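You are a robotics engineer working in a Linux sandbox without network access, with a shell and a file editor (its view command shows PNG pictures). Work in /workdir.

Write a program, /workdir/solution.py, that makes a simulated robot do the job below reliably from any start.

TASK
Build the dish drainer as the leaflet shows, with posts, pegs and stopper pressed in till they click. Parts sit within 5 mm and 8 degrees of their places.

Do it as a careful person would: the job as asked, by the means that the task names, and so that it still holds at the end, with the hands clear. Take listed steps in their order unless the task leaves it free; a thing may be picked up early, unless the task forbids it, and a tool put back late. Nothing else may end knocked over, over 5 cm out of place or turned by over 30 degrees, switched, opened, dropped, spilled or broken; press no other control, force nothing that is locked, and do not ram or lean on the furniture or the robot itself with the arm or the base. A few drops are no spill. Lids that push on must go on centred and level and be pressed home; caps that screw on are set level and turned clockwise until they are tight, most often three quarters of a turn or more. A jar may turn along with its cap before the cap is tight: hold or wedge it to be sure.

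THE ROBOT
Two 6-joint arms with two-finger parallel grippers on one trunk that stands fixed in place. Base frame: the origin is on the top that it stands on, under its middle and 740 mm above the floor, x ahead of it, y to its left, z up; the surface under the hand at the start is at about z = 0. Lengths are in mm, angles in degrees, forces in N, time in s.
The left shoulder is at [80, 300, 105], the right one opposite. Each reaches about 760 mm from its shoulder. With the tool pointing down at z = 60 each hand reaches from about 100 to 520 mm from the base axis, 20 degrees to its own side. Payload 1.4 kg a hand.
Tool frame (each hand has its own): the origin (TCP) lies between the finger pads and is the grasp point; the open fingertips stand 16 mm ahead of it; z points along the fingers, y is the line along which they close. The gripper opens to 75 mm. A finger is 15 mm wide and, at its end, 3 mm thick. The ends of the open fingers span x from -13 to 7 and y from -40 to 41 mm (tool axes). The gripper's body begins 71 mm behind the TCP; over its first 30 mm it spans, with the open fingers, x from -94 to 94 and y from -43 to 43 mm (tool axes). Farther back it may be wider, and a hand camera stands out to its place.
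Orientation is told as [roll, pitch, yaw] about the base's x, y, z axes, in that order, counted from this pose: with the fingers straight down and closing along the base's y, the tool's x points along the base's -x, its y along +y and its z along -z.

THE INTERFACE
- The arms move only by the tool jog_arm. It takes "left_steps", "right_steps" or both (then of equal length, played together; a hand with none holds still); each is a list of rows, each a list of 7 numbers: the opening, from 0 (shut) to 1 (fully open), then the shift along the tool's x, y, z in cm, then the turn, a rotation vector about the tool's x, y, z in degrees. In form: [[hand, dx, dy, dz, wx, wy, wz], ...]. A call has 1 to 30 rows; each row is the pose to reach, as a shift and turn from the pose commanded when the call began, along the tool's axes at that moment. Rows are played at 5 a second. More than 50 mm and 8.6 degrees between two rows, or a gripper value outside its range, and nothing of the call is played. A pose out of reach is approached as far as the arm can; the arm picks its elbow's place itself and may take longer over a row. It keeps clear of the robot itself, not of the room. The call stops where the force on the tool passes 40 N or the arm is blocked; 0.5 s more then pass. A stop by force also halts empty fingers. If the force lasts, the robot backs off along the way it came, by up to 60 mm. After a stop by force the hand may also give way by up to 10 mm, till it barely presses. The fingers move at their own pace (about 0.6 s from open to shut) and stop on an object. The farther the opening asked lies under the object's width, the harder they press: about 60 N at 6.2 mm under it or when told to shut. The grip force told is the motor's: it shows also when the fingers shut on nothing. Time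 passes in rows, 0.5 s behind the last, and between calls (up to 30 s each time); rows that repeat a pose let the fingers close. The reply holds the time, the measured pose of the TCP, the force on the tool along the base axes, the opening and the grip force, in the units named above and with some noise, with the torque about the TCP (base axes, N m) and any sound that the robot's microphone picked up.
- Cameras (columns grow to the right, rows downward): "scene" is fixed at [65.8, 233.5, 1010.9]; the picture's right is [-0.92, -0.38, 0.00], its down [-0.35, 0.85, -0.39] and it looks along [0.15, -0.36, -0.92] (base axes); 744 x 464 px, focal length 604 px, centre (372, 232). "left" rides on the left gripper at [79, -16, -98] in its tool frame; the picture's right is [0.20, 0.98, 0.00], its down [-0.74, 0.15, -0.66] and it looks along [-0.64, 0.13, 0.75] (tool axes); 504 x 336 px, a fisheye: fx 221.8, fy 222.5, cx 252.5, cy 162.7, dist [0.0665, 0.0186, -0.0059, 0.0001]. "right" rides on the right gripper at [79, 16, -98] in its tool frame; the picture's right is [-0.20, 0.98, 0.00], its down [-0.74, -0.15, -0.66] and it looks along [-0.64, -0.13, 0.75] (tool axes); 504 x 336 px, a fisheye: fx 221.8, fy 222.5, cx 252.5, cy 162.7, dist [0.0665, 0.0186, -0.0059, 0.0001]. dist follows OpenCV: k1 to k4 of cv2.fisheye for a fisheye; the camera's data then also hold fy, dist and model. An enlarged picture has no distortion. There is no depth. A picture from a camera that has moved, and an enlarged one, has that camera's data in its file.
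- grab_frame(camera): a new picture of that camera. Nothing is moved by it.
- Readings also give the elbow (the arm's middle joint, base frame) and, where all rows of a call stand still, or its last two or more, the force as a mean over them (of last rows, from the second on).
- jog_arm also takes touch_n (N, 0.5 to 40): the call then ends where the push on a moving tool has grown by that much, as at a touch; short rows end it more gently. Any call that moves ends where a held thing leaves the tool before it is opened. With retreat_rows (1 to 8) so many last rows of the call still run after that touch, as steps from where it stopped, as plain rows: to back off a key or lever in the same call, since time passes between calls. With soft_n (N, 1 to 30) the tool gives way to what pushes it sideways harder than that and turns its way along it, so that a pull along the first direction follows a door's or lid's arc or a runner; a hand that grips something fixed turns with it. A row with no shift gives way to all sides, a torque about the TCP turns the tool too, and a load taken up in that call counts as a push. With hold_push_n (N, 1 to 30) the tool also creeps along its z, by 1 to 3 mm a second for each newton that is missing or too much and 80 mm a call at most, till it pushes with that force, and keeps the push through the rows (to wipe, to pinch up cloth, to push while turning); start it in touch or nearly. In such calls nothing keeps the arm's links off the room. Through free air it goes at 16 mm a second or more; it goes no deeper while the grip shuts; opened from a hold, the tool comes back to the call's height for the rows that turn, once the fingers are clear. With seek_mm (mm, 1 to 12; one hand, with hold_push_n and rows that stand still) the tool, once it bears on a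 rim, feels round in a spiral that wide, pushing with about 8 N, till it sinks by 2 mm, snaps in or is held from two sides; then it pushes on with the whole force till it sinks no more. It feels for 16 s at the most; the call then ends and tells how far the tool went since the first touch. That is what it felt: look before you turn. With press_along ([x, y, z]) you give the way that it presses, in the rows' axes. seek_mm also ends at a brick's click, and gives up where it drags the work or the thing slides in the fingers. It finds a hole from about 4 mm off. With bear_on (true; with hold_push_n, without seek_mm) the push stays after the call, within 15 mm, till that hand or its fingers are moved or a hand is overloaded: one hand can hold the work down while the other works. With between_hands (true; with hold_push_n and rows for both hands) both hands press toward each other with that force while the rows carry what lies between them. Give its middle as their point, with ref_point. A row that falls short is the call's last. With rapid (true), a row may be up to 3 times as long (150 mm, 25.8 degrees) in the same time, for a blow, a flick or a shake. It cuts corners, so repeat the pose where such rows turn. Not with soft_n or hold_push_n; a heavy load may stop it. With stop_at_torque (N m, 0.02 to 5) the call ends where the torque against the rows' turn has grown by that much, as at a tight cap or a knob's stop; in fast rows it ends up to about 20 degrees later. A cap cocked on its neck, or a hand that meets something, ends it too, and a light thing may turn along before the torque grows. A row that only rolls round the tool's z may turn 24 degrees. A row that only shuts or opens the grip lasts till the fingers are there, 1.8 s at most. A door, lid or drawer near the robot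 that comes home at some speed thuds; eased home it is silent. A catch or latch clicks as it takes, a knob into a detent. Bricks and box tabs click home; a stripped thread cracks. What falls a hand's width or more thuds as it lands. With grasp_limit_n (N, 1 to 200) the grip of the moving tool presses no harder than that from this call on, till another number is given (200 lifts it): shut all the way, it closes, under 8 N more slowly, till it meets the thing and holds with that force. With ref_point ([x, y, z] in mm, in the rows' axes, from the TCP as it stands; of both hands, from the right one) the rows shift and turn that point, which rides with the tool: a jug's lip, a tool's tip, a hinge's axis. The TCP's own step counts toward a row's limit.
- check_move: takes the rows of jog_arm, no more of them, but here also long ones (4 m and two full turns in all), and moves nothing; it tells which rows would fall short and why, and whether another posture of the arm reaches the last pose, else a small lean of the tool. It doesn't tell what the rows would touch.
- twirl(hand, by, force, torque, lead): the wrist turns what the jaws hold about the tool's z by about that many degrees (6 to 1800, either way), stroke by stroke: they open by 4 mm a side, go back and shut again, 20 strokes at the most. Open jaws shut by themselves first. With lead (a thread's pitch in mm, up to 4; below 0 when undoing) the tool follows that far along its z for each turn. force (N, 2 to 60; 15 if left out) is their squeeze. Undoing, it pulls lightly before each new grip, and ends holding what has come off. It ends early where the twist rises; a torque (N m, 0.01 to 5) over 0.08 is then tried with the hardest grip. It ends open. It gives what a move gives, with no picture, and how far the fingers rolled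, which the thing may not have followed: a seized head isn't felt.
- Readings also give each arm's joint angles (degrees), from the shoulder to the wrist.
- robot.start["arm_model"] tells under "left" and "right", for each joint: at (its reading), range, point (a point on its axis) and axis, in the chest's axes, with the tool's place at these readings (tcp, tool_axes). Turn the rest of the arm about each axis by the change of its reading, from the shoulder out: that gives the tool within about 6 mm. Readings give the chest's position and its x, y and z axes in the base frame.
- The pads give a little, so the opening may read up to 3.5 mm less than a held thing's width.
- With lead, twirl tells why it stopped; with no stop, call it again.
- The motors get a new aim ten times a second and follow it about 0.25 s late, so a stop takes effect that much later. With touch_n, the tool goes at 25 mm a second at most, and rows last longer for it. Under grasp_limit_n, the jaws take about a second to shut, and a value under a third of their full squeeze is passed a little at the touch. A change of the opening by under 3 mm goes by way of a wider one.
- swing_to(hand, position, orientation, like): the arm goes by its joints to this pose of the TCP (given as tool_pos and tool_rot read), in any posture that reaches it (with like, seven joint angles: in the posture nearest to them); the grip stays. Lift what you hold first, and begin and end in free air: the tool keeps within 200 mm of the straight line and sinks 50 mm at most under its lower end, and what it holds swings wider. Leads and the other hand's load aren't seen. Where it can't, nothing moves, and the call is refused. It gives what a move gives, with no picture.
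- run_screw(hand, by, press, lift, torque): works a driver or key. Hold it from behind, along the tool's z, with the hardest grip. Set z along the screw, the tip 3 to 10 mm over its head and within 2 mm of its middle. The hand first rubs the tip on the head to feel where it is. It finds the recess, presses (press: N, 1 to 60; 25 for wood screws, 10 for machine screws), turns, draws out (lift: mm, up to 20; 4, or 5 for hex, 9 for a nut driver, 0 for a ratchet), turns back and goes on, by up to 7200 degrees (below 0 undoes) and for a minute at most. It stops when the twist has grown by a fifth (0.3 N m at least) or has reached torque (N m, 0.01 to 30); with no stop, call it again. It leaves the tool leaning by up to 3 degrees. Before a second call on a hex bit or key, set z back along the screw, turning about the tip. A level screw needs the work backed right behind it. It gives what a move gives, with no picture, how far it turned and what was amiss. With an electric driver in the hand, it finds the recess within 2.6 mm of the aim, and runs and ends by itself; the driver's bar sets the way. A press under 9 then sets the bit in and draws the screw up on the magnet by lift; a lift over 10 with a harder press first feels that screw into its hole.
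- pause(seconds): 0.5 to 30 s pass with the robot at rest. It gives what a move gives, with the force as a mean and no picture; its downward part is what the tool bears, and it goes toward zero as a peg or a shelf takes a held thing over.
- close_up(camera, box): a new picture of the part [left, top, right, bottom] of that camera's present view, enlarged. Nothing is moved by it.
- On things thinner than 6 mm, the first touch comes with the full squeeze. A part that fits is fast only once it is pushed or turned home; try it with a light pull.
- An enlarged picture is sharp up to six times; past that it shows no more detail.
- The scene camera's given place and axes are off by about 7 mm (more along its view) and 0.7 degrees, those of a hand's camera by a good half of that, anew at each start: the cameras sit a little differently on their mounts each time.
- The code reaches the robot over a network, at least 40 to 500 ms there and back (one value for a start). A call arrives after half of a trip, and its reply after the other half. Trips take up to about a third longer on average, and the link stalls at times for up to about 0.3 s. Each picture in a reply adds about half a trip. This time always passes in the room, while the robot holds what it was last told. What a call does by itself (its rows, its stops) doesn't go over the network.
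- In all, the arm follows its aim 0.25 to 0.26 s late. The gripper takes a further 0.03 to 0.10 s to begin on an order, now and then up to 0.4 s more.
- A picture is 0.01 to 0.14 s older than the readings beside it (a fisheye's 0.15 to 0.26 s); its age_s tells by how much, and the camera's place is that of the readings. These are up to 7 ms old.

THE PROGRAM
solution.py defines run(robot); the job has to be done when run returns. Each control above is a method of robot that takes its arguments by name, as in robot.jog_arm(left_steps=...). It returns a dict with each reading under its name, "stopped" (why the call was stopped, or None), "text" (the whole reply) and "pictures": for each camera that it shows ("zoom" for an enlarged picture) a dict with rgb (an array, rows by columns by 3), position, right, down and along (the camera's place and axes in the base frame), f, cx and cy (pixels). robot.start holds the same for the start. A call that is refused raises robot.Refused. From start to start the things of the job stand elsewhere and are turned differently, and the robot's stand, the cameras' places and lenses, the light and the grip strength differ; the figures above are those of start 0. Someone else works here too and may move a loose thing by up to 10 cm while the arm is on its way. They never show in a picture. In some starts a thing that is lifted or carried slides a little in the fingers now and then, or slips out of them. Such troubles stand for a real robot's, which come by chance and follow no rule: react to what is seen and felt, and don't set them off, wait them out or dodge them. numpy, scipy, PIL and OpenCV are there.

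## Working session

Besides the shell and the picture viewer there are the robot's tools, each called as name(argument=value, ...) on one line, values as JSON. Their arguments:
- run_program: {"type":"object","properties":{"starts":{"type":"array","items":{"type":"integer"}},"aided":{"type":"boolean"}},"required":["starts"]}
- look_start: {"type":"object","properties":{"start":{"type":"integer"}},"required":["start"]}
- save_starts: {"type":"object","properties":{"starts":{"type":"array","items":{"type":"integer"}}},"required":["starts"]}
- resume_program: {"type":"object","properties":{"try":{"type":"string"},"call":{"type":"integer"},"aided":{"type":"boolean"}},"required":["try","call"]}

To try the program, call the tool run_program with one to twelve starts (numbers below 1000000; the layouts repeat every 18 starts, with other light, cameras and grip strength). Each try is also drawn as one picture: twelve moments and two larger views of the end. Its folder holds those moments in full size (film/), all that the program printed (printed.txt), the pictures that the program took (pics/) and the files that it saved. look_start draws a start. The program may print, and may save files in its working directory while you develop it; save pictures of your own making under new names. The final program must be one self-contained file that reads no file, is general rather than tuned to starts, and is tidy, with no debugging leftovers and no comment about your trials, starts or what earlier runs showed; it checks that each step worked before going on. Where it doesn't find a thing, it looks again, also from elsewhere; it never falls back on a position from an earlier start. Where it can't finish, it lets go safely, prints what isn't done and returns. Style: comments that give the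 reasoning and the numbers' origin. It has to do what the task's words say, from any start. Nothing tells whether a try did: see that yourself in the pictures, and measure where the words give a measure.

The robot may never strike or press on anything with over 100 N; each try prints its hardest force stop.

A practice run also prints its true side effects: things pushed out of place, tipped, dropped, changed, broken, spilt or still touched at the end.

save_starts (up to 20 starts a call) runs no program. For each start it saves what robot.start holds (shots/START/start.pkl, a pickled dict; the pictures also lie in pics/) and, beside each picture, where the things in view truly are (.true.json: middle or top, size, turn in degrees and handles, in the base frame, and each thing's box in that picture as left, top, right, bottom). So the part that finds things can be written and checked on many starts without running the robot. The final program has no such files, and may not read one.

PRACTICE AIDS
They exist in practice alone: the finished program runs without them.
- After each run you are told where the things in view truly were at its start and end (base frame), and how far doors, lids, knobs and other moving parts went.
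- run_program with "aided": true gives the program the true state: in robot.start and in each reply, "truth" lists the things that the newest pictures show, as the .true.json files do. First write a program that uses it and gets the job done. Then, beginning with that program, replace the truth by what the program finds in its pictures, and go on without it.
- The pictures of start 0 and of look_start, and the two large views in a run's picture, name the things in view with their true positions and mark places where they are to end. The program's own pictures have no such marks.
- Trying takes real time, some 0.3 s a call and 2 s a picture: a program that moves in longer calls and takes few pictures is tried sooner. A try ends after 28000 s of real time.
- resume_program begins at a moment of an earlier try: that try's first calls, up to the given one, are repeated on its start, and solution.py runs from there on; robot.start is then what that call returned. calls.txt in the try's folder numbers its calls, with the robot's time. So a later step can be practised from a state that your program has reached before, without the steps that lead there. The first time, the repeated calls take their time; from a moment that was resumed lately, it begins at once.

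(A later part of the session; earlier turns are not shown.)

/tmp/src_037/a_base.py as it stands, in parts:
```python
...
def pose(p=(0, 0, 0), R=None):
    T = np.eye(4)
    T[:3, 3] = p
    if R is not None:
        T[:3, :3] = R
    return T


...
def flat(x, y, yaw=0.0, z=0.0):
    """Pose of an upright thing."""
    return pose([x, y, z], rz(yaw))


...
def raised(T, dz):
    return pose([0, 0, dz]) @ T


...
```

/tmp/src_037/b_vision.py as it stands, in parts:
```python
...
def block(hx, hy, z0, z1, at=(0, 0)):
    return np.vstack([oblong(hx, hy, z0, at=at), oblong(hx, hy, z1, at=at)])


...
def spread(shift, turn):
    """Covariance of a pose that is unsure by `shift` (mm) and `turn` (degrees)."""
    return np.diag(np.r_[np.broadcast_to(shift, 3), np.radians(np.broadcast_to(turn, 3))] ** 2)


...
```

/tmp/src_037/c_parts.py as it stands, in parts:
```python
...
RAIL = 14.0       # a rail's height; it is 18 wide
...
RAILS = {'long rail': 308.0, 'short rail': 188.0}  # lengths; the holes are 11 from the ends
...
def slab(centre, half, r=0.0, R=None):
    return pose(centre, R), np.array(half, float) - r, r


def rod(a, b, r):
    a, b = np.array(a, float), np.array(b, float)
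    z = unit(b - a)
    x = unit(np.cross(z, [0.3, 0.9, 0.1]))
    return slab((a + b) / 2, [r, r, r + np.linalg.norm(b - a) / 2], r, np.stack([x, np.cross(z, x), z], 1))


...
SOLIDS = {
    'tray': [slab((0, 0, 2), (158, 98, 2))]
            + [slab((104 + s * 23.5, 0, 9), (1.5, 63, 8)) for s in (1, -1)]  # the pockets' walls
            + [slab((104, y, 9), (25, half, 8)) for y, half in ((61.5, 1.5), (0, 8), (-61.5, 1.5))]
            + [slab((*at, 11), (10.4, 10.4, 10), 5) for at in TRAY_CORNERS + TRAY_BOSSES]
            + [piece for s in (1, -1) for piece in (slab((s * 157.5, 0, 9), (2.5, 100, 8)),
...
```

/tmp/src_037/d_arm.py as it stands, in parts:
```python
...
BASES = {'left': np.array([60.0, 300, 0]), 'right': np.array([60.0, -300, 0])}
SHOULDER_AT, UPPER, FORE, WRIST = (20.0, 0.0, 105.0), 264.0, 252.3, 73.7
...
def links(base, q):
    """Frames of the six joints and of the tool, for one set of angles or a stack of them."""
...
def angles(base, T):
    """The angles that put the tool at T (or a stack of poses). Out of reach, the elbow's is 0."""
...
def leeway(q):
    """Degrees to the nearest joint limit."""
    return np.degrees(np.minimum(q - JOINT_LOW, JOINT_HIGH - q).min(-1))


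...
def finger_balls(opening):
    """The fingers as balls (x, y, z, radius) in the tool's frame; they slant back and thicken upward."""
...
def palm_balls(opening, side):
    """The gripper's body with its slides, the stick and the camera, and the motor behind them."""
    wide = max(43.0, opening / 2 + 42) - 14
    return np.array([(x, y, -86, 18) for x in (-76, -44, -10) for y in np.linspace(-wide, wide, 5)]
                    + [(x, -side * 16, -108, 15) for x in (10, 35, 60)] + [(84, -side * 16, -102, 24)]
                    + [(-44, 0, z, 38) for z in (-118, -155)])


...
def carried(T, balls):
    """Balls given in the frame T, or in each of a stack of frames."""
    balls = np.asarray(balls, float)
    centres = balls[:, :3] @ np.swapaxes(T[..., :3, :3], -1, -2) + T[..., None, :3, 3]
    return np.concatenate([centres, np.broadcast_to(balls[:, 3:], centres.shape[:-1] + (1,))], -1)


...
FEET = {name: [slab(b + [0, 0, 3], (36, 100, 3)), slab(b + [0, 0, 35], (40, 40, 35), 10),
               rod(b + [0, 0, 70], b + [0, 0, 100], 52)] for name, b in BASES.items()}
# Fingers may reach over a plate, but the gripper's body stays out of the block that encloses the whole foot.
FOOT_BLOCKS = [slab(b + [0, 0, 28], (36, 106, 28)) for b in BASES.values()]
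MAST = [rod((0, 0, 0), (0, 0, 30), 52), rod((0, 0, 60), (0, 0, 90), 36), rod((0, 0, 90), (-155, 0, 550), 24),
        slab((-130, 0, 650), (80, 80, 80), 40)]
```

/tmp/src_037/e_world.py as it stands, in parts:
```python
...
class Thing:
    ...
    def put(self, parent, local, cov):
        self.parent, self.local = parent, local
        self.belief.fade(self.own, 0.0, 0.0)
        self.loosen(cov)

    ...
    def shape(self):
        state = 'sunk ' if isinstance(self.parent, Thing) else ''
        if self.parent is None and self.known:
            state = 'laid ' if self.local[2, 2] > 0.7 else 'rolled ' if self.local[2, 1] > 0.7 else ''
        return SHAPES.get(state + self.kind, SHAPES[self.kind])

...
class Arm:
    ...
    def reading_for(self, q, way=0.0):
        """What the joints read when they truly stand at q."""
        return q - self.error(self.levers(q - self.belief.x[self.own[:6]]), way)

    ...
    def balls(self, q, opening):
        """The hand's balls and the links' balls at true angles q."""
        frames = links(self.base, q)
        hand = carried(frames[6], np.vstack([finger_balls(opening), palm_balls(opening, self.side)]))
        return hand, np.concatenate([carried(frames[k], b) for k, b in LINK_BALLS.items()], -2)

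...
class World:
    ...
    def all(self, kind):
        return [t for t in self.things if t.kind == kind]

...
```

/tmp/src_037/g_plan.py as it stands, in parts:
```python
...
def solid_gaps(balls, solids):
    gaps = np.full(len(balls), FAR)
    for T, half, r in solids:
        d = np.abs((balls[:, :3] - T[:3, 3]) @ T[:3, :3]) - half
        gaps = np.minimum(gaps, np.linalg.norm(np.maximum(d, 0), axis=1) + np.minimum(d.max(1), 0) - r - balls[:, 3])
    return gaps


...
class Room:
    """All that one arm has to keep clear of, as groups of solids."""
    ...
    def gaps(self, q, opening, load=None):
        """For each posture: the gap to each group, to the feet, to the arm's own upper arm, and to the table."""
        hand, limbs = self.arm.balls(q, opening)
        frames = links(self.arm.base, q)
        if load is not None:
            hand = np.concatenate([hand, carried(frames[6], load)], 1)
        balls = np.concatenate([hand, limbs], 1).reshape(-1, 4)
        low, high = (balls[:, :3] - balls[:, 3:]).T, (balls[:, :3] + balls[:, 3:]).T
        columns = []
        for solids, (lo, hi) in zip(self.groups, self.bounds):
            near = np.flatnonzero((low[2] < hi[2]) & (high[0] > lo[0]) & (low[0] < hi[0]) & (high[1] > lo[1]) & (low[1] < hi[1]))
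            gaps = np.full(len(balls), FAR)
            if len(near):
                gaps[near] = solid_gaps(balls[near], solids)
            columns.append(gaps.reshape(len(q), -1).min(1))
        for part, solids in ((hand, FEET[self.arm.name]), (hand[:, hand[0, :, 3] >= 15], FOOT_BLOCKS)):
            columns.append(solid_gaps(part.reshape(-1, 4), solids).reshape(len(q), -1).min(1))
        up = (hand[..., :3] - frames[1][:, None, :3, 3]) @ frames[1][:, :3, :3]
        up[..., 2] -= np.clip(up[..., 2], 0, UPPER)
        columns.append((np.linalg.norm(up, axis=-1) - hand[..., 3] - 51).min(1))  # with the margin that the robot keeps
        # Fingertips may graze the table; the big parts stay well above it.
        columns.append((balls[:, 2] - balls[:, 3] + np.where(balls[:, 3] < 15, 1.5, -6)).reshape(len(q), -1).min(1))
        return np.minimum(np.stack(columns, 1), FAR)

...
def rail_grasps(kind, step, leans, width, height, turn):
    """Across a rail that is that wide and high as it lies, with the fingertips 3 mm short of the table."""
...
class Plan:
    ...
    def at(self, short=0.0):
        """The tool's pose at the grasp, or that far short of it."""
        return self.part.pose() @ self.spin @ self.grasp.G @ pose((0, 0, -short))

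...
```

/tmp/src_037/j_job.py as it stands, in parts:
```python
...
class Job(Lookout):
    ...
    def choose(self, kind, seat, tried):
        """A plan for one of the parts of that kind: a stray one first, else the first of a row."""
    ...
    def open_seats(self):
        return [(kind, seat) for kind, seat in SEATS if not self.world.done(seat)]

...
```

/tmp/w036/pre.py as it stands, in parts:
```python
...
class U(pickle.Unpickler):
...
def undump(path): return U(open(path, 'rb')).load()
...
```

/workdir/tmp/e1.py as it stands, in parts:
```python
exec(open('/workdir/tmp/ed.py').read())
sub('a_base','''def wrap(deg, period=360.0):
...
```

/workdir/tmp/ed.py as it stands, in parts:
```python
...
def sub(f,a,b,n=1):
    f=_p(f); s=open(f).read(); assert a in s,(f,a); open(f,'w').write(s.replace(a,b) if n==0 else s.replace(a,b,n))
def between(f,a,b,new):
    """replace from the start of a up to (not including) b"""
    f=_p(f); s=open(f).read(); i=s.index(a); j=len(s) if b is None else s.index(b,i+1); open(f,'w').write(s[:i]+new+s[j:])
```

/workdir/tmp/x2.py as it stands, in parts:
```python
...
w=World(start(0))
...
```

```bash
cd /workdir && export OMP_NUM_THREADS=1 OPENBLAS_NUM_THREADS=1 && ls -d runs/03[4-7]_* | awk -F start '{print $0, $2%18}' | grep " 16$\| 5$\| 8$"; grep MARK runs/035_start88/log.txt | tail -5; cat tmp/t6.py | head -50; grep -n "TIPS = " -A4 src/c_parts.py; grep -n "def reading_for" -A12 src/e_world.py;  grep -n "def true_angles" -A12 src/e_world.py
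```

```text
runs/034_start77 5
runs/034_start80 8
runs/035_start88 16
runs/036_start134 8
runs/036_start95 5
runs/036_start98 8
runs/037_start113 5
[334 1187] MARK done 14 cup
[360 1272] MARK done 15 long rail
[386 1373] MARK done 16 long rail
[419 1519] MARK done 17 short rail
[437 1572] MARK done 18 short rail
exec(open('/workdir/tmp/pre.py').read())
log=lambda *a:None
import time
L=pickle.load(open('/workdir/tmp/layouts.pkl','rb'))
def job_of(i):
    job=Job(types.SimpleNamespace(start=start(i))); w=job.world; l=L[i]
    for t,T in zip(w.things,l['things']):
        if T is not None: t.put(None,T,spread(1,.2))
    st=w.all('stopper')[0]
    if not st.known: st.put(None,flat(*{12:(467,233),16:(150,-265),1:(423,235),2:(150,-60),5:(100,-230),6:(150,-200)}[i]),spread(1,.2))
    w.wall_rays=w.rays_to([(100,l['wall'],0),(500,l['wall'],0)]); x0=280 if i in(3,4,5,17) else 316; w.jar_rays=w.rays_to([np.array([x0+86*k,l['wall']+790,105]) for k in range(3)])
    return job
def setq(arm,q):
    arm.q=arm.reading_for(q); arm.lever=arm.levers(arm.q)
if __name__=='__main__':
  for i in map(int,sys.argv[1:]) if sys.argv[1:] else range(18):
    job=job_of(i); w=job.world; out=[]; t0=time.time(); slow=0
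    for kind,S in SEATS:
        t1=time.time()
        try:
            pl=job.choose(kind,S,[]); p=pl.part; arm=pl.arm; lean=math.degrees(math.acos(min(1,-pl.grasp.G[2,2])))
            s='%s%s%.0f/%.0f'%(kind[:2],arm.name[0].upper(),lean,pl.cost)
            p.put(arm,inv(pl.grasp.G),GRIPPED); arm.held=p; arm.opening=pl.grasp.width
            c,turns=rate_putting(w,arm,p,S,[pl.grasp],3.0)
            if np.isfinite(c[0]):
                setq(arm,angles(arm.base,raised(w.tray.pose()@S@turns[0],DEPTH[kind]+HOVER)@pl.grasp.G))
                hand=job.hands[arm.name]; ins=Insertion(job,hand,S@turns[0]); own=arm.camera.pose()[:3,3]
                v=vantage(w,w.other(arm),ins.watched()[0],1,280.0,own)
                if v is None:
                    v=vantage(w,w.other(arm),ins.watched()[0],1,420.0,own); s+='(far)' if v else '(NOVIEW)'
            else: s+='(HO)'
            arm.held=None; arm.opening=75
            out.append(s)
        except Trouble as e: p=[p for p in w.all(kind) if not p.home][0]; out.append(kind[:2]+'-----')
        p.put(w.tray,S,IN_HOLE[kind]); p.home=True; slow=max(slow,time.time()-t1)
    print(i,' '.join(out),round(time.time()-t0),round(slow,1),flush=True)
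37:TIPS = {kind: np.zeros((1, 3)) for kind in PLUGGED}
38-TIPS.update({'hoop': np.array([[0, LEG, 0], [0, -LEG, 0]]), 'cup': np.array([[20, 24, 0], [-20, -24, 0]])})
39-TIPS.update({kind: np.array([[s * (length / 2 - 11), 0, 0] for s in (1, -1)]) for kind, length in RAILS.items()})
40-CATCH = {'stopper': 2.2, 'post': 2.2, 'peg': 2.2, 'hoop': 1.6, 'cup': 1.4, 'long rail': 2.3, 'short rail': 2.3}
41-# How a part stands in its hole or on its pins: a hoop may lean sideways, a cup may turn a little.
147:    def reading_for(self, q, way=0.0):
148-        """What the joints read when they truly stand at q."""
149-        return q - self.error(self.levers(q - self.belief.x[self.own[:6]]), way)
150-
151-    def pose(self, x=None):
152-        return links(self.base, self.true_angles(x))[6]
153-
154-    def unknowns(self):
155-        return self.own
156-
157-    def pass_through(self, q):
158-        travel = np.degrees(np.abs(q - self.q))
159-        self.way = np.clip(self.way + np.degrees(q - self.q) / 0.15, -1, 1)
144:    def true_angles(self, x=None):
145-        return self.q + self.error(self.lever, self.way, x)
146-
147-    def reading_for(self, q, way=0.0):
148-        """What the joints read when they truly stand at q."""
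149-        return q - self.error(self.levers(q - self.belief.x[self.own[:6]]), way)
150-
151-    def pose(self, x=None):
152-        return links(self.base, self.true_angles(x))[6]
153-
154-    def unknowns(self):
155-        return self.own
156-
```

```bash
cd /workdir && export OMP_NUM_THREADS=1 OPENBLAS_NUM_THREADS=1 && cat > tmp/x3.py <<'E'
exec(open('/workdir/tmp/x2.py').read().split("if __name__")[0])
D=[(n,m,op,(qa+qb)/2) for n,m,op,qa,qb in B if qb is not None]
def model(name,q,op,extra,oldblock):
    arm=w.arms[name]; hand,limbs=arm.balls(q,op); balls=np.vstack([hand,limbs]); fr=links(arm.base,q)
    up=(hand[:,:3]-fr[1][:3,3])@fr[1][:3,:3]; up[:,2]-=np.clip(up[:,2],0,UPPER); gu=np.linalg.norm(up,axis=-1)-hand[:,3]-51
    g=[solid_gaps(balls,MAST).min(),solid_gaps(hand,FEET[name]).min(),gu.min()]
    if oldblock: g.append(solid_gaps(hand[hand[:,3]>=15],FOOT_BLOCKS).min())
    if extra is not None:
        e=extra(arm.side); W=carried(fr[6],e); g.append(solid_gaps(W,MAST+FOOT_BLOCKS).min())
    return min(g)
plate=lambda r:[(x,y,-65,r) for x in (-85,-43,-1) for y in (-57,-28,0,28,57)]
for label,extra,old in [('now',None,1),('fingers',lambda s:finger_balls(75),1),('fingers+plate4',lambda s:np.vstack([finger_balls(75),plate(4)]),1),
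    ('fingers+plate7',lambda s:np.vstack([finger_balls(75),plate(7)]),1),('fingers+palm40',lambda s:np.vstack([finger_balls(75),palm_balls(40,s)]),0),
    ('fingers+palm55',lambda s:np.vstack([finger_balls(75),palm_balls(55,s)]),0),('fingers+palm75',lambda s:np.vstack([finger_balls(75),palm_balls(75,s)]),0)]:
    g=np.array([model(n,q,op,extra,old) for n,m,op,q in D]); narrow=np.array([d[2]<40 for d in D])
    print(label,np.percentile(g[narrow],[0,5,25,50,75,90,95,99,100]),(g[narrow]>4).mean().round(2))
E
time python3 tmp/x3.py
```

```text
now [-28.9 -20.1  -9.4   1.9  12.6  21.2  27.   33.9  40. ] 0.46
fingers [-28.9 -20.1 -10.1  -4.2   1.    4.1   6.3  11.4  13.9] 0.1
fingers+plate4 [-28.9 -20.1 -10.1  -4.5   0.7   2.9   4.3   7.8  10.3] 0.07
fingers+plate7 [-28.9 -20.1 -10.5  -4.9  -0.1   2.5   4.2   7.3  10.3] 0.06
fingers+palm40 [-28.9 -20.1 -10.2  -4.5   0.7   3.9   5.6   9.2  10.9] 0.09
fingers+palm55 [-28.9 -20.1 -11.1  -5.1   0.5   3.    4.8   9.2  10.3] 0.08
fingers+palm75 [-28.9 -21.5 -12.3  -6.3  -0.5   2.7   4.6   8.5  10.3] 0.07
real	0m3.677s
user	0m3.601s
sys	0m0.024s
```

```bash
cd /workdir && export OMP_NUM_THREADS=1 OPENBLAS_NUM_THREADS=1 && cat tmp/ed.py && cat > tmp/x4.py <<'E'
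exec(open('/workdir/tmp/pre.py').read())
log=lambda *a:None
np.set_printoptions(precision=1,suppress=True,linewidth=200)
import time
for pos in [(40,-179,-82),(60,-150,-82),(45,-120,-60),(20,-130,0),(100,-130,-90),(0,-440,30),(110,-200,-45),(110,0,90),(60,130,-90)]:
    job=undump('/workdir/runs/035_start88/st/job0419.pkl'); w=job.world
    p=[p for p in w.all('short rail') if not p.home][0]; p.put(None,flat(*pos),spread(1,.2))
    seat=job.open_seats()[0][1]; t=time.time()
    try:
        pl=job.choose('short rail',seat,[]); q=angles(pl.arm.base,pl.at()); g=Room(w,pl.arm,[p],False).gaps(q[None],pl.grasp.opening)[0]
        print(pos,pl.arm.name,round(pl.cost,1),pl.at()[:3,3],pl.at()[:3,2],np.degrees(q),g[-4:],g[:-4].min().round(1),round(time.time()-t,1))
    except Trouble as e: print(pos,e)
E
(python3 tmp/x4.py > /tmp/x4_old.txt &) ; sleep 3; python3 - <<'E'
exec(open('/workdir/tmp/ed.py').read())
sub('src/g_plan.py','''        for part, solids in ((hand, FEET[self.arm.name]), (hand[:, hand[0, :, 3] >= 15], FOOT_BLOCKS)):
''','''        commanded = links(self.arm.base, self.arm.reading_for(q))[6]
        for part, solids in ((hand, FEET[self.arm.name]), (carried(commanded, GUARDED[self.arm.side]), TRUNK)):
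''')
sub('src/g_plan.py','"""For each posture: the gap to each group, to the feet, to the arm\'s own upper arm, and to the table."""','"""For each posture: the gap to each group, to the arm\'s foot, to the trunk, to its own upper arm, and to the table."""')
sub('src/d_arm.py','''# Fingers may reach over a plate, but the gripper's body stays out of the block that encloses the whole foot.
FOOT_BLOCKS = [slab(b + [0, 0, 28], (36, 106, 28)) for b in BASES.values()]
''','')
sub('src/d_arm.py','''        slab((-130, 0, 650), (80, 80, 80), 40)]
''','''        slab((-130, 0, 650), (80, 80, 80), 40)]
# As check_move tells, the robot keeps the hand off its mast and off a block round each foot, and for
# this it takes the fingers as wide open, however they stand.
TRUNK = MAST + [slab(b + [0, 0, 28], (36, 106, 28)) for b in BASES.values()]
GUARDED = {side: np.vstack([finger_balls(75), palm_balls(55, side)]) for side in (1, -1)}
''')
E
grep -n FOOT_BLOCKS src/*.py; python3 tmp/x4.py; echo; cat /tmp/x4_old.txt
```

```text
def _p(f): return f if '/' in f else '/workdir/src/'+f+('' if f.endswith('.py') else '.py')
def sub(f,a,b,n=1):
    f=_p(f); s=open(f).read(); assert a in s,(f,a); open(f,'w').write(s.replace(a,b) if n==0 else s.replace(a,b,n))
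def between(f,a,b,new):
    """replace from the start of a up to (not including) b"""
    f=_p(f); s=open(f).read(); i=s.index(a); j=len(s) if b is None else s.index(b,i+1); open(f,'w').write(s[:i]+new+s[j:])
(40, -179, -82) right 19.1 [  29.  -100.8   19.9] [-0.   0.2 -1. ] [ 98.8 -12.5 125.6  54.9   0.2   0.8] [24.1  0.6  5.5  4.9] -0.1 3.4
(60, -150, -82) right 15.6 [  53.  -100.2   19.9] [-0.   0.2 -1. ] [ 92.2 -13.  125.9  55.1  -1.2  -5.6] [19.6  2.1  0.6  4.9] 4.4 2.2
(45, -120, -60) right 14.0 [  34.2 -101.3   19.9] [-0.1  0.2 -1. ] [ 98.3 -12.8 125.7  55.9  -4.4 -21.3] [25.9 -0.4  7.8  4.9] 2.6 2.4
(20, -130, 0) right 1.8 [  70.3 -130.    19.9] [-0.2  0.  -1. ] [ 89.4 -19.  129.7  69.4 -12.  -90.6] [40.  14.7 40.   4.9] 40.0 0.8
(100, -130, -90) right 2.6 [100.  -94.1  19.9] [ 0.   0.2 -1. ] [ 79.4 -10.6 124.1  54.7  -2.2 -10.3] [29.3  7.2 10.4  4.9] 22.1 0.7
(0, -440, 30) right 2.0 [ -31.1 -458.    19.9] [-0.2 -0.1 -1. ] [-121.3  -17.3  128.9   57.8    5.7   28.2] [40.  27.1 29.4  4.9] 40.0 0.5
(110, -200, -45) right 9.0 [  54.1 -144.1   19.9] [-0.1  0.1 -1. ] [ 94.2 -24.2 133.   62.1  -7.8 -40.2] [14.8 10.9  2.2  4.9] 37.7 0.6
(110, 0, 90) right 1.8 [110.  -79.   19.9] [ 0.   0.2 -1. ] [ 77.7  -6.6 120.8  54.1  -2.5 -12. ] [40.   8.5 27.5  4.9] 20.9 0.8
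(60, 130, -90) left 47.4 [ 60.  151.5  20. ] [-0.   0.3 -1. ] [-90.    3.4 117.1  74.5  -0.    0. ] [27.3  2.  -1.7  4.8] 5.0 2.2

(40, -179, -82) right 13.8 [  29.  -100.8   19.9] [-0.   0.2 -1. ] [ 98.8 -12.5 125.6  54.9   0.2   0.8] [24.1 22.2  5.5  4.9] -0.1 2.8
(60, -150, -82) right 11.9 [  53.  -100.2   19.9] [-0.   0.2 -1. ] [ 92.2 -13.  125.9  55.1  -1.2  -5.6] [19.6 22.2  0.6  4.9] 4.4 1.7
(45, -120, -60) right 7.4 [  34.2 -101.3   19.9] [-0.1  0.2 -1. ] [ 98.3 -12.8 125.7  55.9  -4.4 -21.3] [25.9 22.2  7.8  4.9] 2.6 0.5
(20, -130, 0) right 1.8 [  70.3 -130.    19.9] [-0.2  0.  -1. ] [ 89.4 -19.  129.7  69.4 -12.  -90.6] [40.  37.1 40.   4.9] 40.0 0.7
(100, -130, -90) right 2.0 [100.  -79.7  19.9] [ 0.   0.2 -1. ] [ 80.1  -7.2 121.3  54.1  -2.1  -9.7] [40.  23.5 24.4  4.9] 16.1 0.6
(0, -440, 30) right 2.0 [ -31.1 -458.    19.9] [-0.2 -0.1 -1. ] [-121.3  -17.3  128.9   57.8    5.7   28.2] [40.  24.3 29.4  4.9] 40.0 0.4
(110, -200, -45) right 3.1 [  74.5 -164.5   19.9] [-0.1  0.1 -1. ] [ 86.6 -29.8 135.7  66.   -8.9 -47.8] [15.8 32.1  6.3  4.9] 40.0 0.4
(110, 0, 90) right 1.2 [110.  -64.6  19.9] [ 0.   0.2 -1. ] [ 78.4  -3.4 117.9  53.7  -2.4 -11.3] [40.  29.  40.   4.9] 8.4 0.6
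(60, 130, -90) left 38.0 [60.  94.1 19.9] [ 0.  -0.2 -1. ] [-90.  -11.5 124.8  54.7  -0.    0. ] [27.8 22.2  9.1  4.9] -2.4 1.6
```

```bash
cd /workdir && export OMP_NUM_THREADS=1 OPENBLAS_NUM_THREADS=1 && cat > tmp/x5.py <<'E'
exec(open('/workdir/tmp/pre.py').read())
log=lambda *a:None
np.set_printoptions(precision=1,suppress=True,linewidth=200)
job=undump('/workdir/runs/035_start88/st/job0419.pkl'); w=job.world
def sg(b,s): return solid_gaps(b.reshape(-1,4),s).reshape(b.shape[:-1]).min(-1)
def guard(arm,q):
    mf,x0,x1,Y,zp,rp,cx,cz,cr,r0,r1,r2,bx,by,bz,ru,ml,ry_=-9.4,-85,-1.1,56.6,-64.9,1.2,83.2,-115.3,7.2,61.5,38,27.3,43.1,111.5,32.8,53.8,-14.6,54
    s=arm.side
    hand=np.vstack([finger_balls(75.)+[0,0,0,mf],[(x,y,zp,rp) for x in np.linspace(x0,x1,4) for y in np.linspace(-Y,Y,5)],[(-44,0,-118,33),(-44,0,-155,33)],[(cx,-s*16,cz,cr),(cx-25,-s*16,cz-6,cr*.7)]])
    F=links(arm.base,q); H=carried(F[6],hand); U=F[1]
    mast=[rod((0,0,0),(0,0,30),r0),rod((0,0,60),(0,0,90),r1),rod((0,0,90),(-155,0,550),r2)]
    gm=sg(H,mast); L=H.copy(); L[...,:3]-=arm.base
    gb=sg(L,[slab((0,0,bz),(bx,by,bz)),rod((0,0,70),(0,0,100),ry_)])
    up=(H[...,:3]-U[:,None,:3,3])@U[:,:3,:3]; up[...,2]-=np.clip(up[...,2],0,UPPER); gu=(np.linalg.norm(up,axis=-1)-H[...,3]-ru).min(1)
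    return np.c_[gm,gb,gu]
p=[p for p in w.all('short rail') if not p.home][0]; p.put(None,flat(40,-179,-82),spread(1,.2))
print(RAILS, [ (k,np.round(SOLIDS[k][0][1])) for k in RAILS])
arm=w.arms['right']; room=Room(w,arm,[p],False)
for spin in (0,180):
  for g in rail_grasps('short rail',7,(-30,-22,-15,-8,0,6,12,18,24,30,35,45),18,RAIL,0):
    T=p.pose()@flat(0,0,spin)@g.G; q=angles(arm.base,np.array([T,T@pose((0,0,-g.back)),raised(T,22)]))
    if room.leeway(q).min()<1: continue
    G=guard(arm,q).min(0); R=room.gaps(q,g.opening).min(0)
    if G.min()>-4: print(spin,T[:3,3],T[:3,2],'guard',G,'mine',R[-4:],R[:-4].min().round(1),room.leeway(q).min().round())
E
python3 tmp/x5.py
```

```text
{'long rail': 308.0, 'short rail': 188.0} [('long rail', array([151.,   6.,   4.])), ('short rail', array([91.,  6.,  4.]))]
180 [  41.4 -189.2   19.9] [ 0.1 -0.5 -0.9] guard [13.9  1.6  6.5] mine [  0.6   5.1 -12.4   4.9] -47.0 15.0
180 [  41.4 -189.2   20.1] [ 0.1 -0.4 -0.9] guard [29.6  3.1 -2.7] mine [  0.8   7.3 -21.4   4.9] -22.1 18.0
180 [  40.5 -182.4   19.9] [ 0.1 -0.5 -0.9] guard [ 7.9  8.4 11.3] mine [ 4.3  0.5 -7.7  4.9] -48.9 15.0
180 [  40.5 -182.4   20.1] [ 0.1 -0.4 -0.9] guard [23.5  9.9  2.5] mine [  5.   13.9 -16.    4.9] -26.4 18.0
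180 [  39.5 -175.6   19.9] [ 0.1 -0.5 -0.9] guard [ 2.2 15.2 15.8] mine [10.4 -5.5 -3.1  4.9] -48.7 14.0
180 [  39.5 -175.6   20.1] [ 0.1 -0.4 -0.9] guard [16.9 16.7  7.7] mine [ 11.5   7.2 -10.6   4.9] -29.7 18.0
180 [  39.5 -175.6   20. ] [ 0.  -0.3 -1. ] guard [24.5 18.1 -1.3] mine [  8.1  20.7 -19.6   4.8] -16.2 21.0
180 [  38.6 -168.8   19.9] [ 0.1 -0.5 -0.9] guard [-3.4 22.  20.1] mine [ 16.9 -11.2   1.5   4.9] -46.4 14.0
180 [  38.6 -168.8   20.1] [ 0.1 -0.4 -0.9] guard [10.4 23.5 12.8] mine [18.2  0.5 -5.2  4.9] -31.7 18.0
180 [  38.6 -168.8   20. ] [ 0.  -0.3 -1. ] guard [18.2 24.9  4. ] mine [ 14.   14.3 -14.    4.8] -20.2 21.0
180 [  37.6 -162.    20.1] [ 0.1 -0.4 -0.9] guard [ 3.9 28.2 17.9] mine [25.  -6.1  0.2  4.9] -31.9 18.0
180 [  37.6 -162.    20. ] [ 0.  -0.3 -1. ] guard [12.  29.2  9.4] mine [20.   8.  -8.3  4.8] -23.3 21.0
180 [  37.6 -162.    19.7] [ 0.  -0.1 -1. ] guard [22.2 27.2 -0.7] mine [  4.1  18.9 -18.5   4.7] -9.4 25.0
180 [  36.7 -155.2   20.1] [ 0.1 -0.4 -0.9] guard [-2.5 33.4 22.9] mine [ 31.7 -12.6   5.1   4.9] -30.3 17.0
180 [  36.7 -155.2   20. ] [ 0.  -0.3 -1. ] guard [ 6.  34.6 14.8] mine [26.1  1.9 -2.6  4.8] -25.2 21.0
180 [  36.7 -155.2   19.7] [ 0.  -0.1 -1. ] guard [16.4 33.   4.9] mine [ 10.3  12.1 -12.6   4.7] -13.4 25.0
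180 [  35.7 -148.4   20. ] [ 0.  -0.3 -1. ] guard [ 0.  40.  20.2] mine [32.3 -4.1  3.1  4.8] -25.8 21.0
180 [  35.7 -148.4   19.7] [ 0.  -0.1 -1. ] guard [10.8 38.9 10.5] mine [16.5  5.3 -6.6  4.7] -16.6 25.0
180 [  35.7 -148.4   19. ] [ 0.  0. -1.] guard [24.3 19.3 -2.8] mine [ -0.9  18.5 -20.    4.6] 0.5 30.0
180 [  34.7 -141.6   19.7] [ 0.  -0.1 -1. ] guard [ 5.5 40.  16.2] mine [22.8 -1.4 -0.6  4.7] -18.9 26.0
180 [  34.7 -141.6   19. ] [ 0.  0. -1.] guard [19.1 25.4  3.1] mine [  5.5  11.9 -13.8   4.6] -3.9 30.0
180 [  33.8 -134.8   19.7] [ 0.  -0.1 -1. ] guard [ 0.4 40.  21.9] mine [29.2 -8.1  5.4  4.7] -20.1 26.0
180 [  33.8 -134.8   19. ] [ 0.  0. -1.] guard [14.2 31.5  9.1] mine [11.9  5.4 -7.5  4.6] -7.7 31.0
180 [  33.8 -134.8   19.5] [-0.   0.1 -1. ] guard [22.8 17.9 -2. ] mine [  0.5  17.2 -18.3   4.7] 6.5 34.0
180 [  32.8 -128.    19. ] [ 0.  0. -1.] guard [ 9.1 37.8 15.1] mine [18.5 -1.  -1.1  4.6] -10.9 31.0
180 [  32.8 -128.    19.5] [-0.   0.1 -1. ] guard [16.1 24.3  4.2] mine [  7.   11.  -11.8   4.7] 2.0 34.0
180 [  31.9 -121.2   19. ] [ 0.  0. -1.] guard [ 2.5 40.  21.2] mine [25.  -7.3  5.3  4.6] -13.2 31.0
180 [  31.9 -121.2   19.5] [-0.   0.1 -1. ] guard [ 9.5 30.7 10.4] mine [13.7  4.9 -5.3  4.7] -2.1 35.0
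180 [  31.9 -121.2   19.9] [-0.   0.2 -1. ] guard [18.3 18.3 -1.4] mine [  3.9  17.4 -14.5   4.9] 12.6 32.0
180 [  30.9 -114.4   19. ] [ 0.  0. -1.] guard [-3.9 40.  27.2] mine [ 31.7 -13.3  11.7   4.6] -14.5 31.0
180 [  30.9 -114.4   19.5] [-0.   0.1 -1. ] guard [ 3.  37.1 16.8] mine [20.3 -1.   1.3  4.7] -5.5 35.0
180 [  30.9 -114.4   19.9] [-0.   0.2 -1. ] guard [11.8 24.8  5.1] mine [10.5 11.5 -8.5  4.9] 8.0 33.0
180 [  30.  -107.6   19.5] [-0.   0.1 -1. ] guard [-3.4 40.  23.1] mine [27.  -6.6  8.   4.7] -8.2 36.0
180 [  30.  -107.6   19.9] [-0.   0.2 -1. ] guard [ 5.4 31.5 11.6] mine [16.7  5.9 -2.4  4.9] 3.7 35.0
180 [  30.  -107.6   20.1] [-0.   0.3 -1. ] guard [15.6 18.9 -0.4] mine [  2.9  11.4 -16.    5. ] 19.0 30.0
180 [  29.  -100.8   19.9] [-0.   0.2 -1. ] guard [-0.8 38.1 18.2] mine [23.1  0.6  3.8  4.9] -0.1 36.0
180 [  29.  -100.8   20.1] [-0.   0.3 -1. ] guard [ 9.4 25.   5.5] mine [ 9.4 11.3 -9.6  5. ] 14.1 31.0
```

```bash
cd /workdir && python3 - <<'E'
import cv2,numpy as np
ims=[cv2.imread('runs/038_start124/pics/%s.png'%n) for n in ('555_right','557_right')]
s=cv2.imread('runs/038_start124/pics/552_scene.png')
a=np.hstack([cv2.resize(i,None,fx=1.5,fy=1.5,interpolation=cv2.INTER_CUBIC) for i in ims])
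s=cv2.resize(s[232:464,200:578],None,fx=4,fy=4,interpolation=cv2.INTER_CUBIC)
cv2.imwrite('tmp/a.png',np.vstack([a,s[:, :a.shape[1]]]))
E
```

```text
(no output)
```

View /workdir/tmp/a.png

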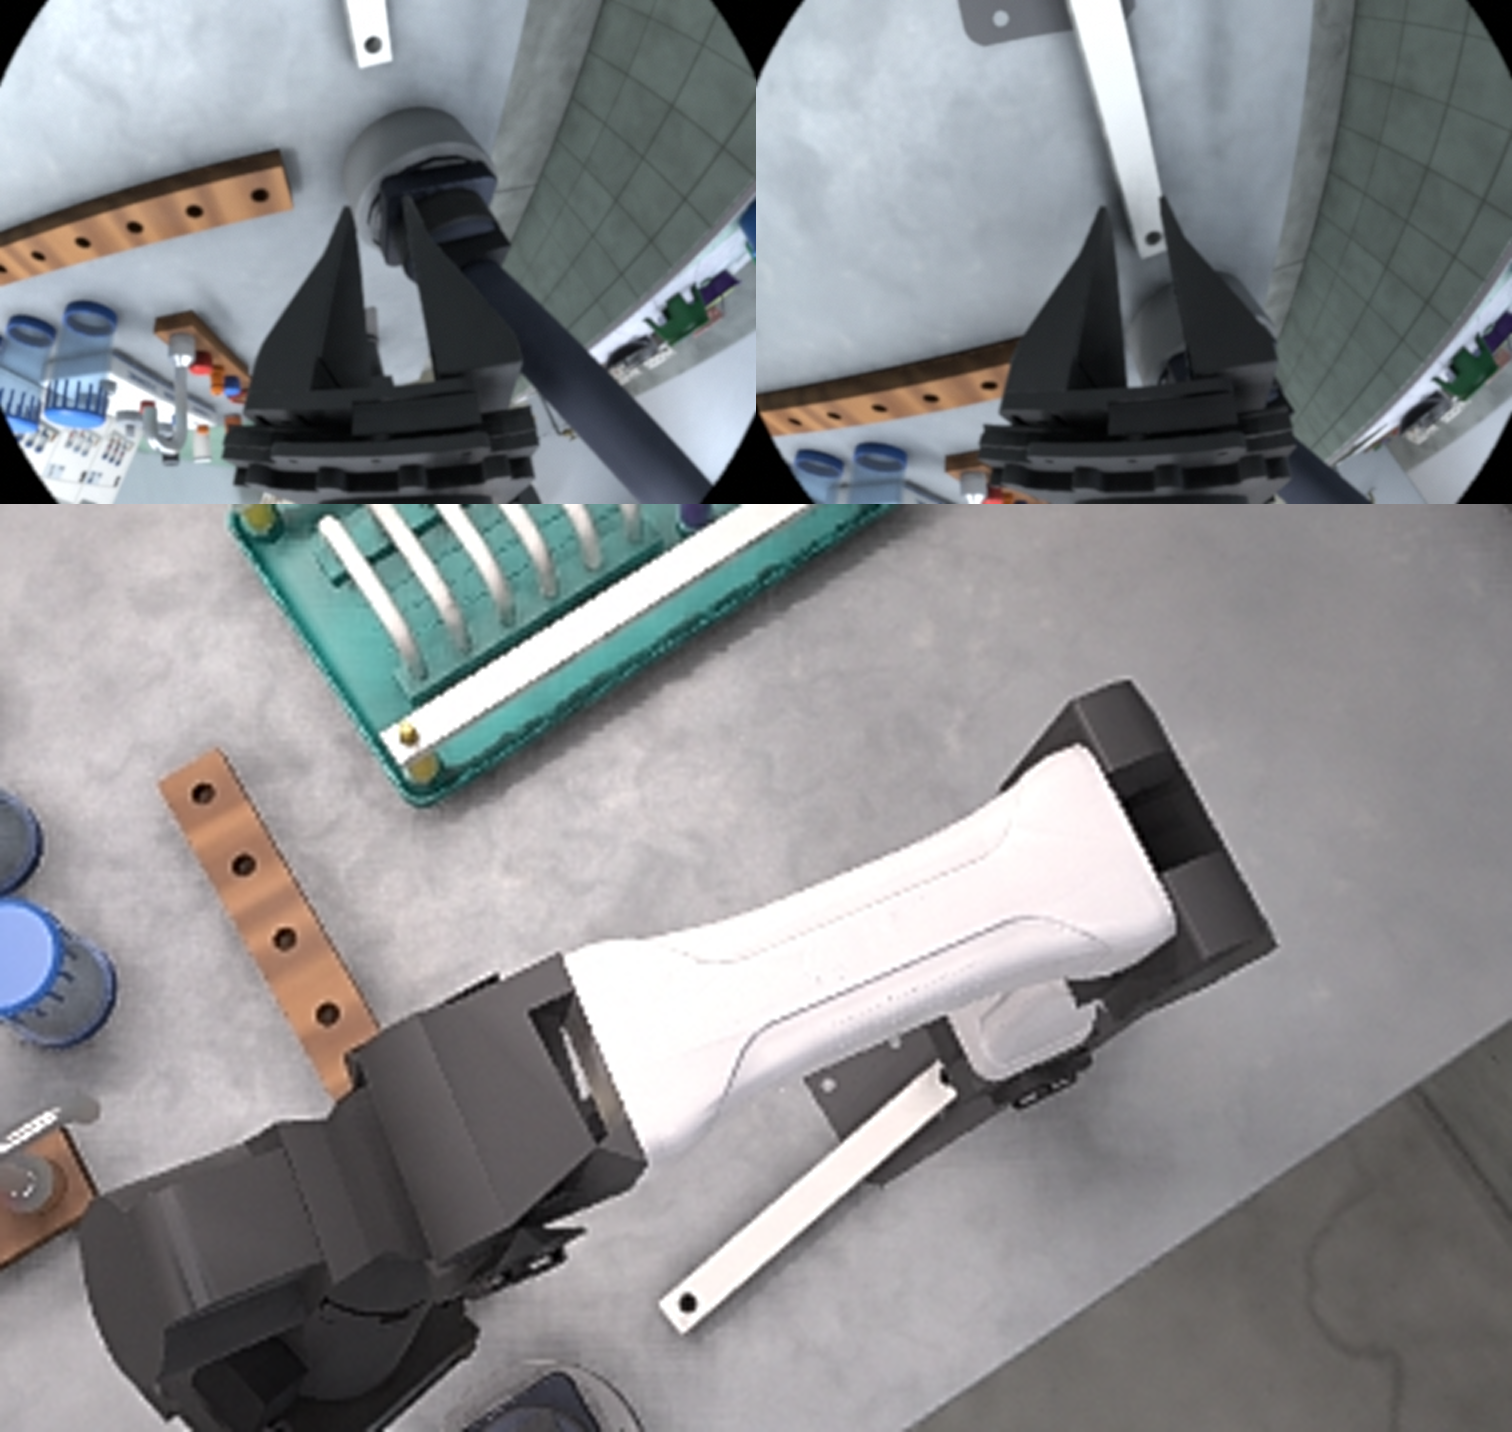

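```bash
cd /workdir && export OMP_NUM_THREADS=1 OPENBLAS_NUM_THREADS=1 && python3 - <<'E'
exec(open('/workdir/tmp/ed.py').read())
between('src/g_plan.py','''        commanded = links(self.arm.base, self.arm.reading_for(q))[6]''','''        # Fingertips may graze''','''        commanded = links(self.arm.base, self.arm.reading_for(q))
        for part, joints, solids in ((hand, frames, FEET[self.arm.name]),
                                     (carried(commanded[6], GUARDED_HAND[self.arm.side]), commanded, GUARDED_TRUNK)):
            columns.append(solid_gaps(part.reshape(-1, 4), solids).reshape(len(q), -1).min(1))
            up = (part[..., :3] - joints[1][:, None, :3, 3]) @ joints[1][:, :3, :3]
            up[..., 2] -= np.clip(up[..., 2], 0, UPPER)
            columns.append((np.linalg.norm(up, axis=-1) - part[..., 3] - UPPER_RADIUS).min(1))
''')
sub('src/g_plan.py','"""For each posture: the gap to each group, to the arm\'s foot, to the trunk, to its own upper arm, and to the table."""',
 '"""For each posture: the gap to each group; to the trunk and the upper arm, truly and as the robot sees it; to the table."""')
between('src/d_arm.py','# As check_move tells',None,'''# The shapes that the robot itself keeps apart, fitted to where check_move begins to refuse. It takes
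# the fingers as wide open however they stand, and each foot as a block.
GUARDED_HAND = {side: np.vstack([finger_balls(75), [(83, -side * 16, -115, 17), (58, -side * 16, -121, 14)],
                                 [(x, y, -65, 11) for x in (-85, -57, -29, -1) for y in (-57, -28, 0, 28, 57)]])
                for side in (1, -1)}
GUARDED_TRUNK = [rod((0, 0, 0), (0, 0, 30), 52), rod((0, 0, 60), (0, 0, 90), 29), rod((0, 0, 90), (-155, 0, 550), 18),
                 *[slab(b + [0, 0, 28], (35, 104, 28)) for b in BASES.values()]]
UPPER_RADIUS = 45.0
''')
E
cat > tmp/x3.py <<'E'
exec(open('/workdir/tmp/x2.py').read().split("if __name__")[0])
D=[(n,m,op,(qa+qb)/2) for n,m,op,qa,qb in B if qb is not None]
for a in w.arms.values(): a.reading_for=lambda q,way=0:q
rooms={n:Room(w,a,other_arm=False) for n,a in w.arms.items()}
G=np.array([rooms[n].gaps(q[None],op)[0] for n,m,op,q in D]); narrow=np.array([d[2]<40 for d in D])
g=np.minimum(G[:,0],G[:,-5:-1].min(1)); print('all',np.percentile(g[narrow],[0,5,25,50,75,90,95,99,100]),(g[narrow]>4).mean().round(2))
g=G[:,-3:-1].min(1); print('guard',np.percentile(g[narrow],[0,5,25,50,75,90,95,99,100]),(g[narrow]>4).mean().round(2))
E
python3 tmp/x3.py; sed -i 's/g\[-4:\],g\[:-4\]/g[-5:],g[:-5]/' tmp/x4.py; python3 tmp/x4.py
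```

```text
all [-24.1 -16.9  -7.1  -2.7   0.4   2.5   3.6   6.4   9.2] 0.04
guard [-11.   -7.4  -2.8  -0.5   1.9   3.5   4.9  13.5  34.5] 0.08
(40, -179, -82) right 16.8 [  31.  -115.    19.9] [-0.   0.2 -1. ] [ 98.9 -16.1 128.2  55.9   0.2   0.8] [10.  -2.4  5.6 10.6  4.9] 8.4 3.6
(60, -150, -82) right 35.5 [  57.  -128.7   19. ] [ 0.  0. -1.] [ 92.4  -7.2 122.5  64.7   0.   -5.6] [12.7 -1.3  3.3 14.   4.6] 7.3 2.1
(45, -120, -60) right 6.2 [ 27.  -88.9  20.1] [-0.2  0.4 -0.9] [ 95.9 -20.8 132.6  46.1  -9.6 -22.3] [25.5 17.1  4.2 24.8  5.1] 14.6 0.7
(20, -130, 0) right 1.8 [  70.3 -130.    19.9] [-0.2  0.  -1. ] [ 89.4 -19.  129.7  69.4 -12.  -90.6] [40.  40.  16.6 40.   4.9] 40.0 0.9
(100, -130, -90) right 2.2 [100.  -65.4  20.1] [ 0.   0.4 -0.9] [ 79.1 -15.2 129.1  42.4  -4.4 -10. ] [40.  33.2  9.5 40.   5.1] 12.6 0.8
(0, -440, 30) right 2.0 [ -31.1 -458.    19.9] [-0.2 -0.1 -1. ] [-121.3  -17.3  128.9   57.8    5.7   28.2] [40.  35.4 40.  40.   4.9] 40.0 0.5
(110, -200, -45) right 4.3 [  54.1 -144.1   20.1] [-0.3  0.3 -0.9] [ 84.3 -33.9 138.4  59.7 -18.3 -48.1] [14.1 11.7  6.4 20.1  5.1] 40.0 0.7
(110, 0, 90) right 1.2 [110.  -64.6  19.9] [ 0.   0.2 -1. ] [ 78.4  -3.4 117.9  53.7  -2.4 -11.3] [40.  40.  11.3 40.   4.9] 8.4 0.8
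(60, 130, -90) left 39.6 [60.  79.7 20.1] [ 0.  -0.4 -0.9] [-90.  -20.1 132.4  43.7  -0.    0. ] [27.3 18.5 -0.8 18.9  5.1] 9.0 2.0
```

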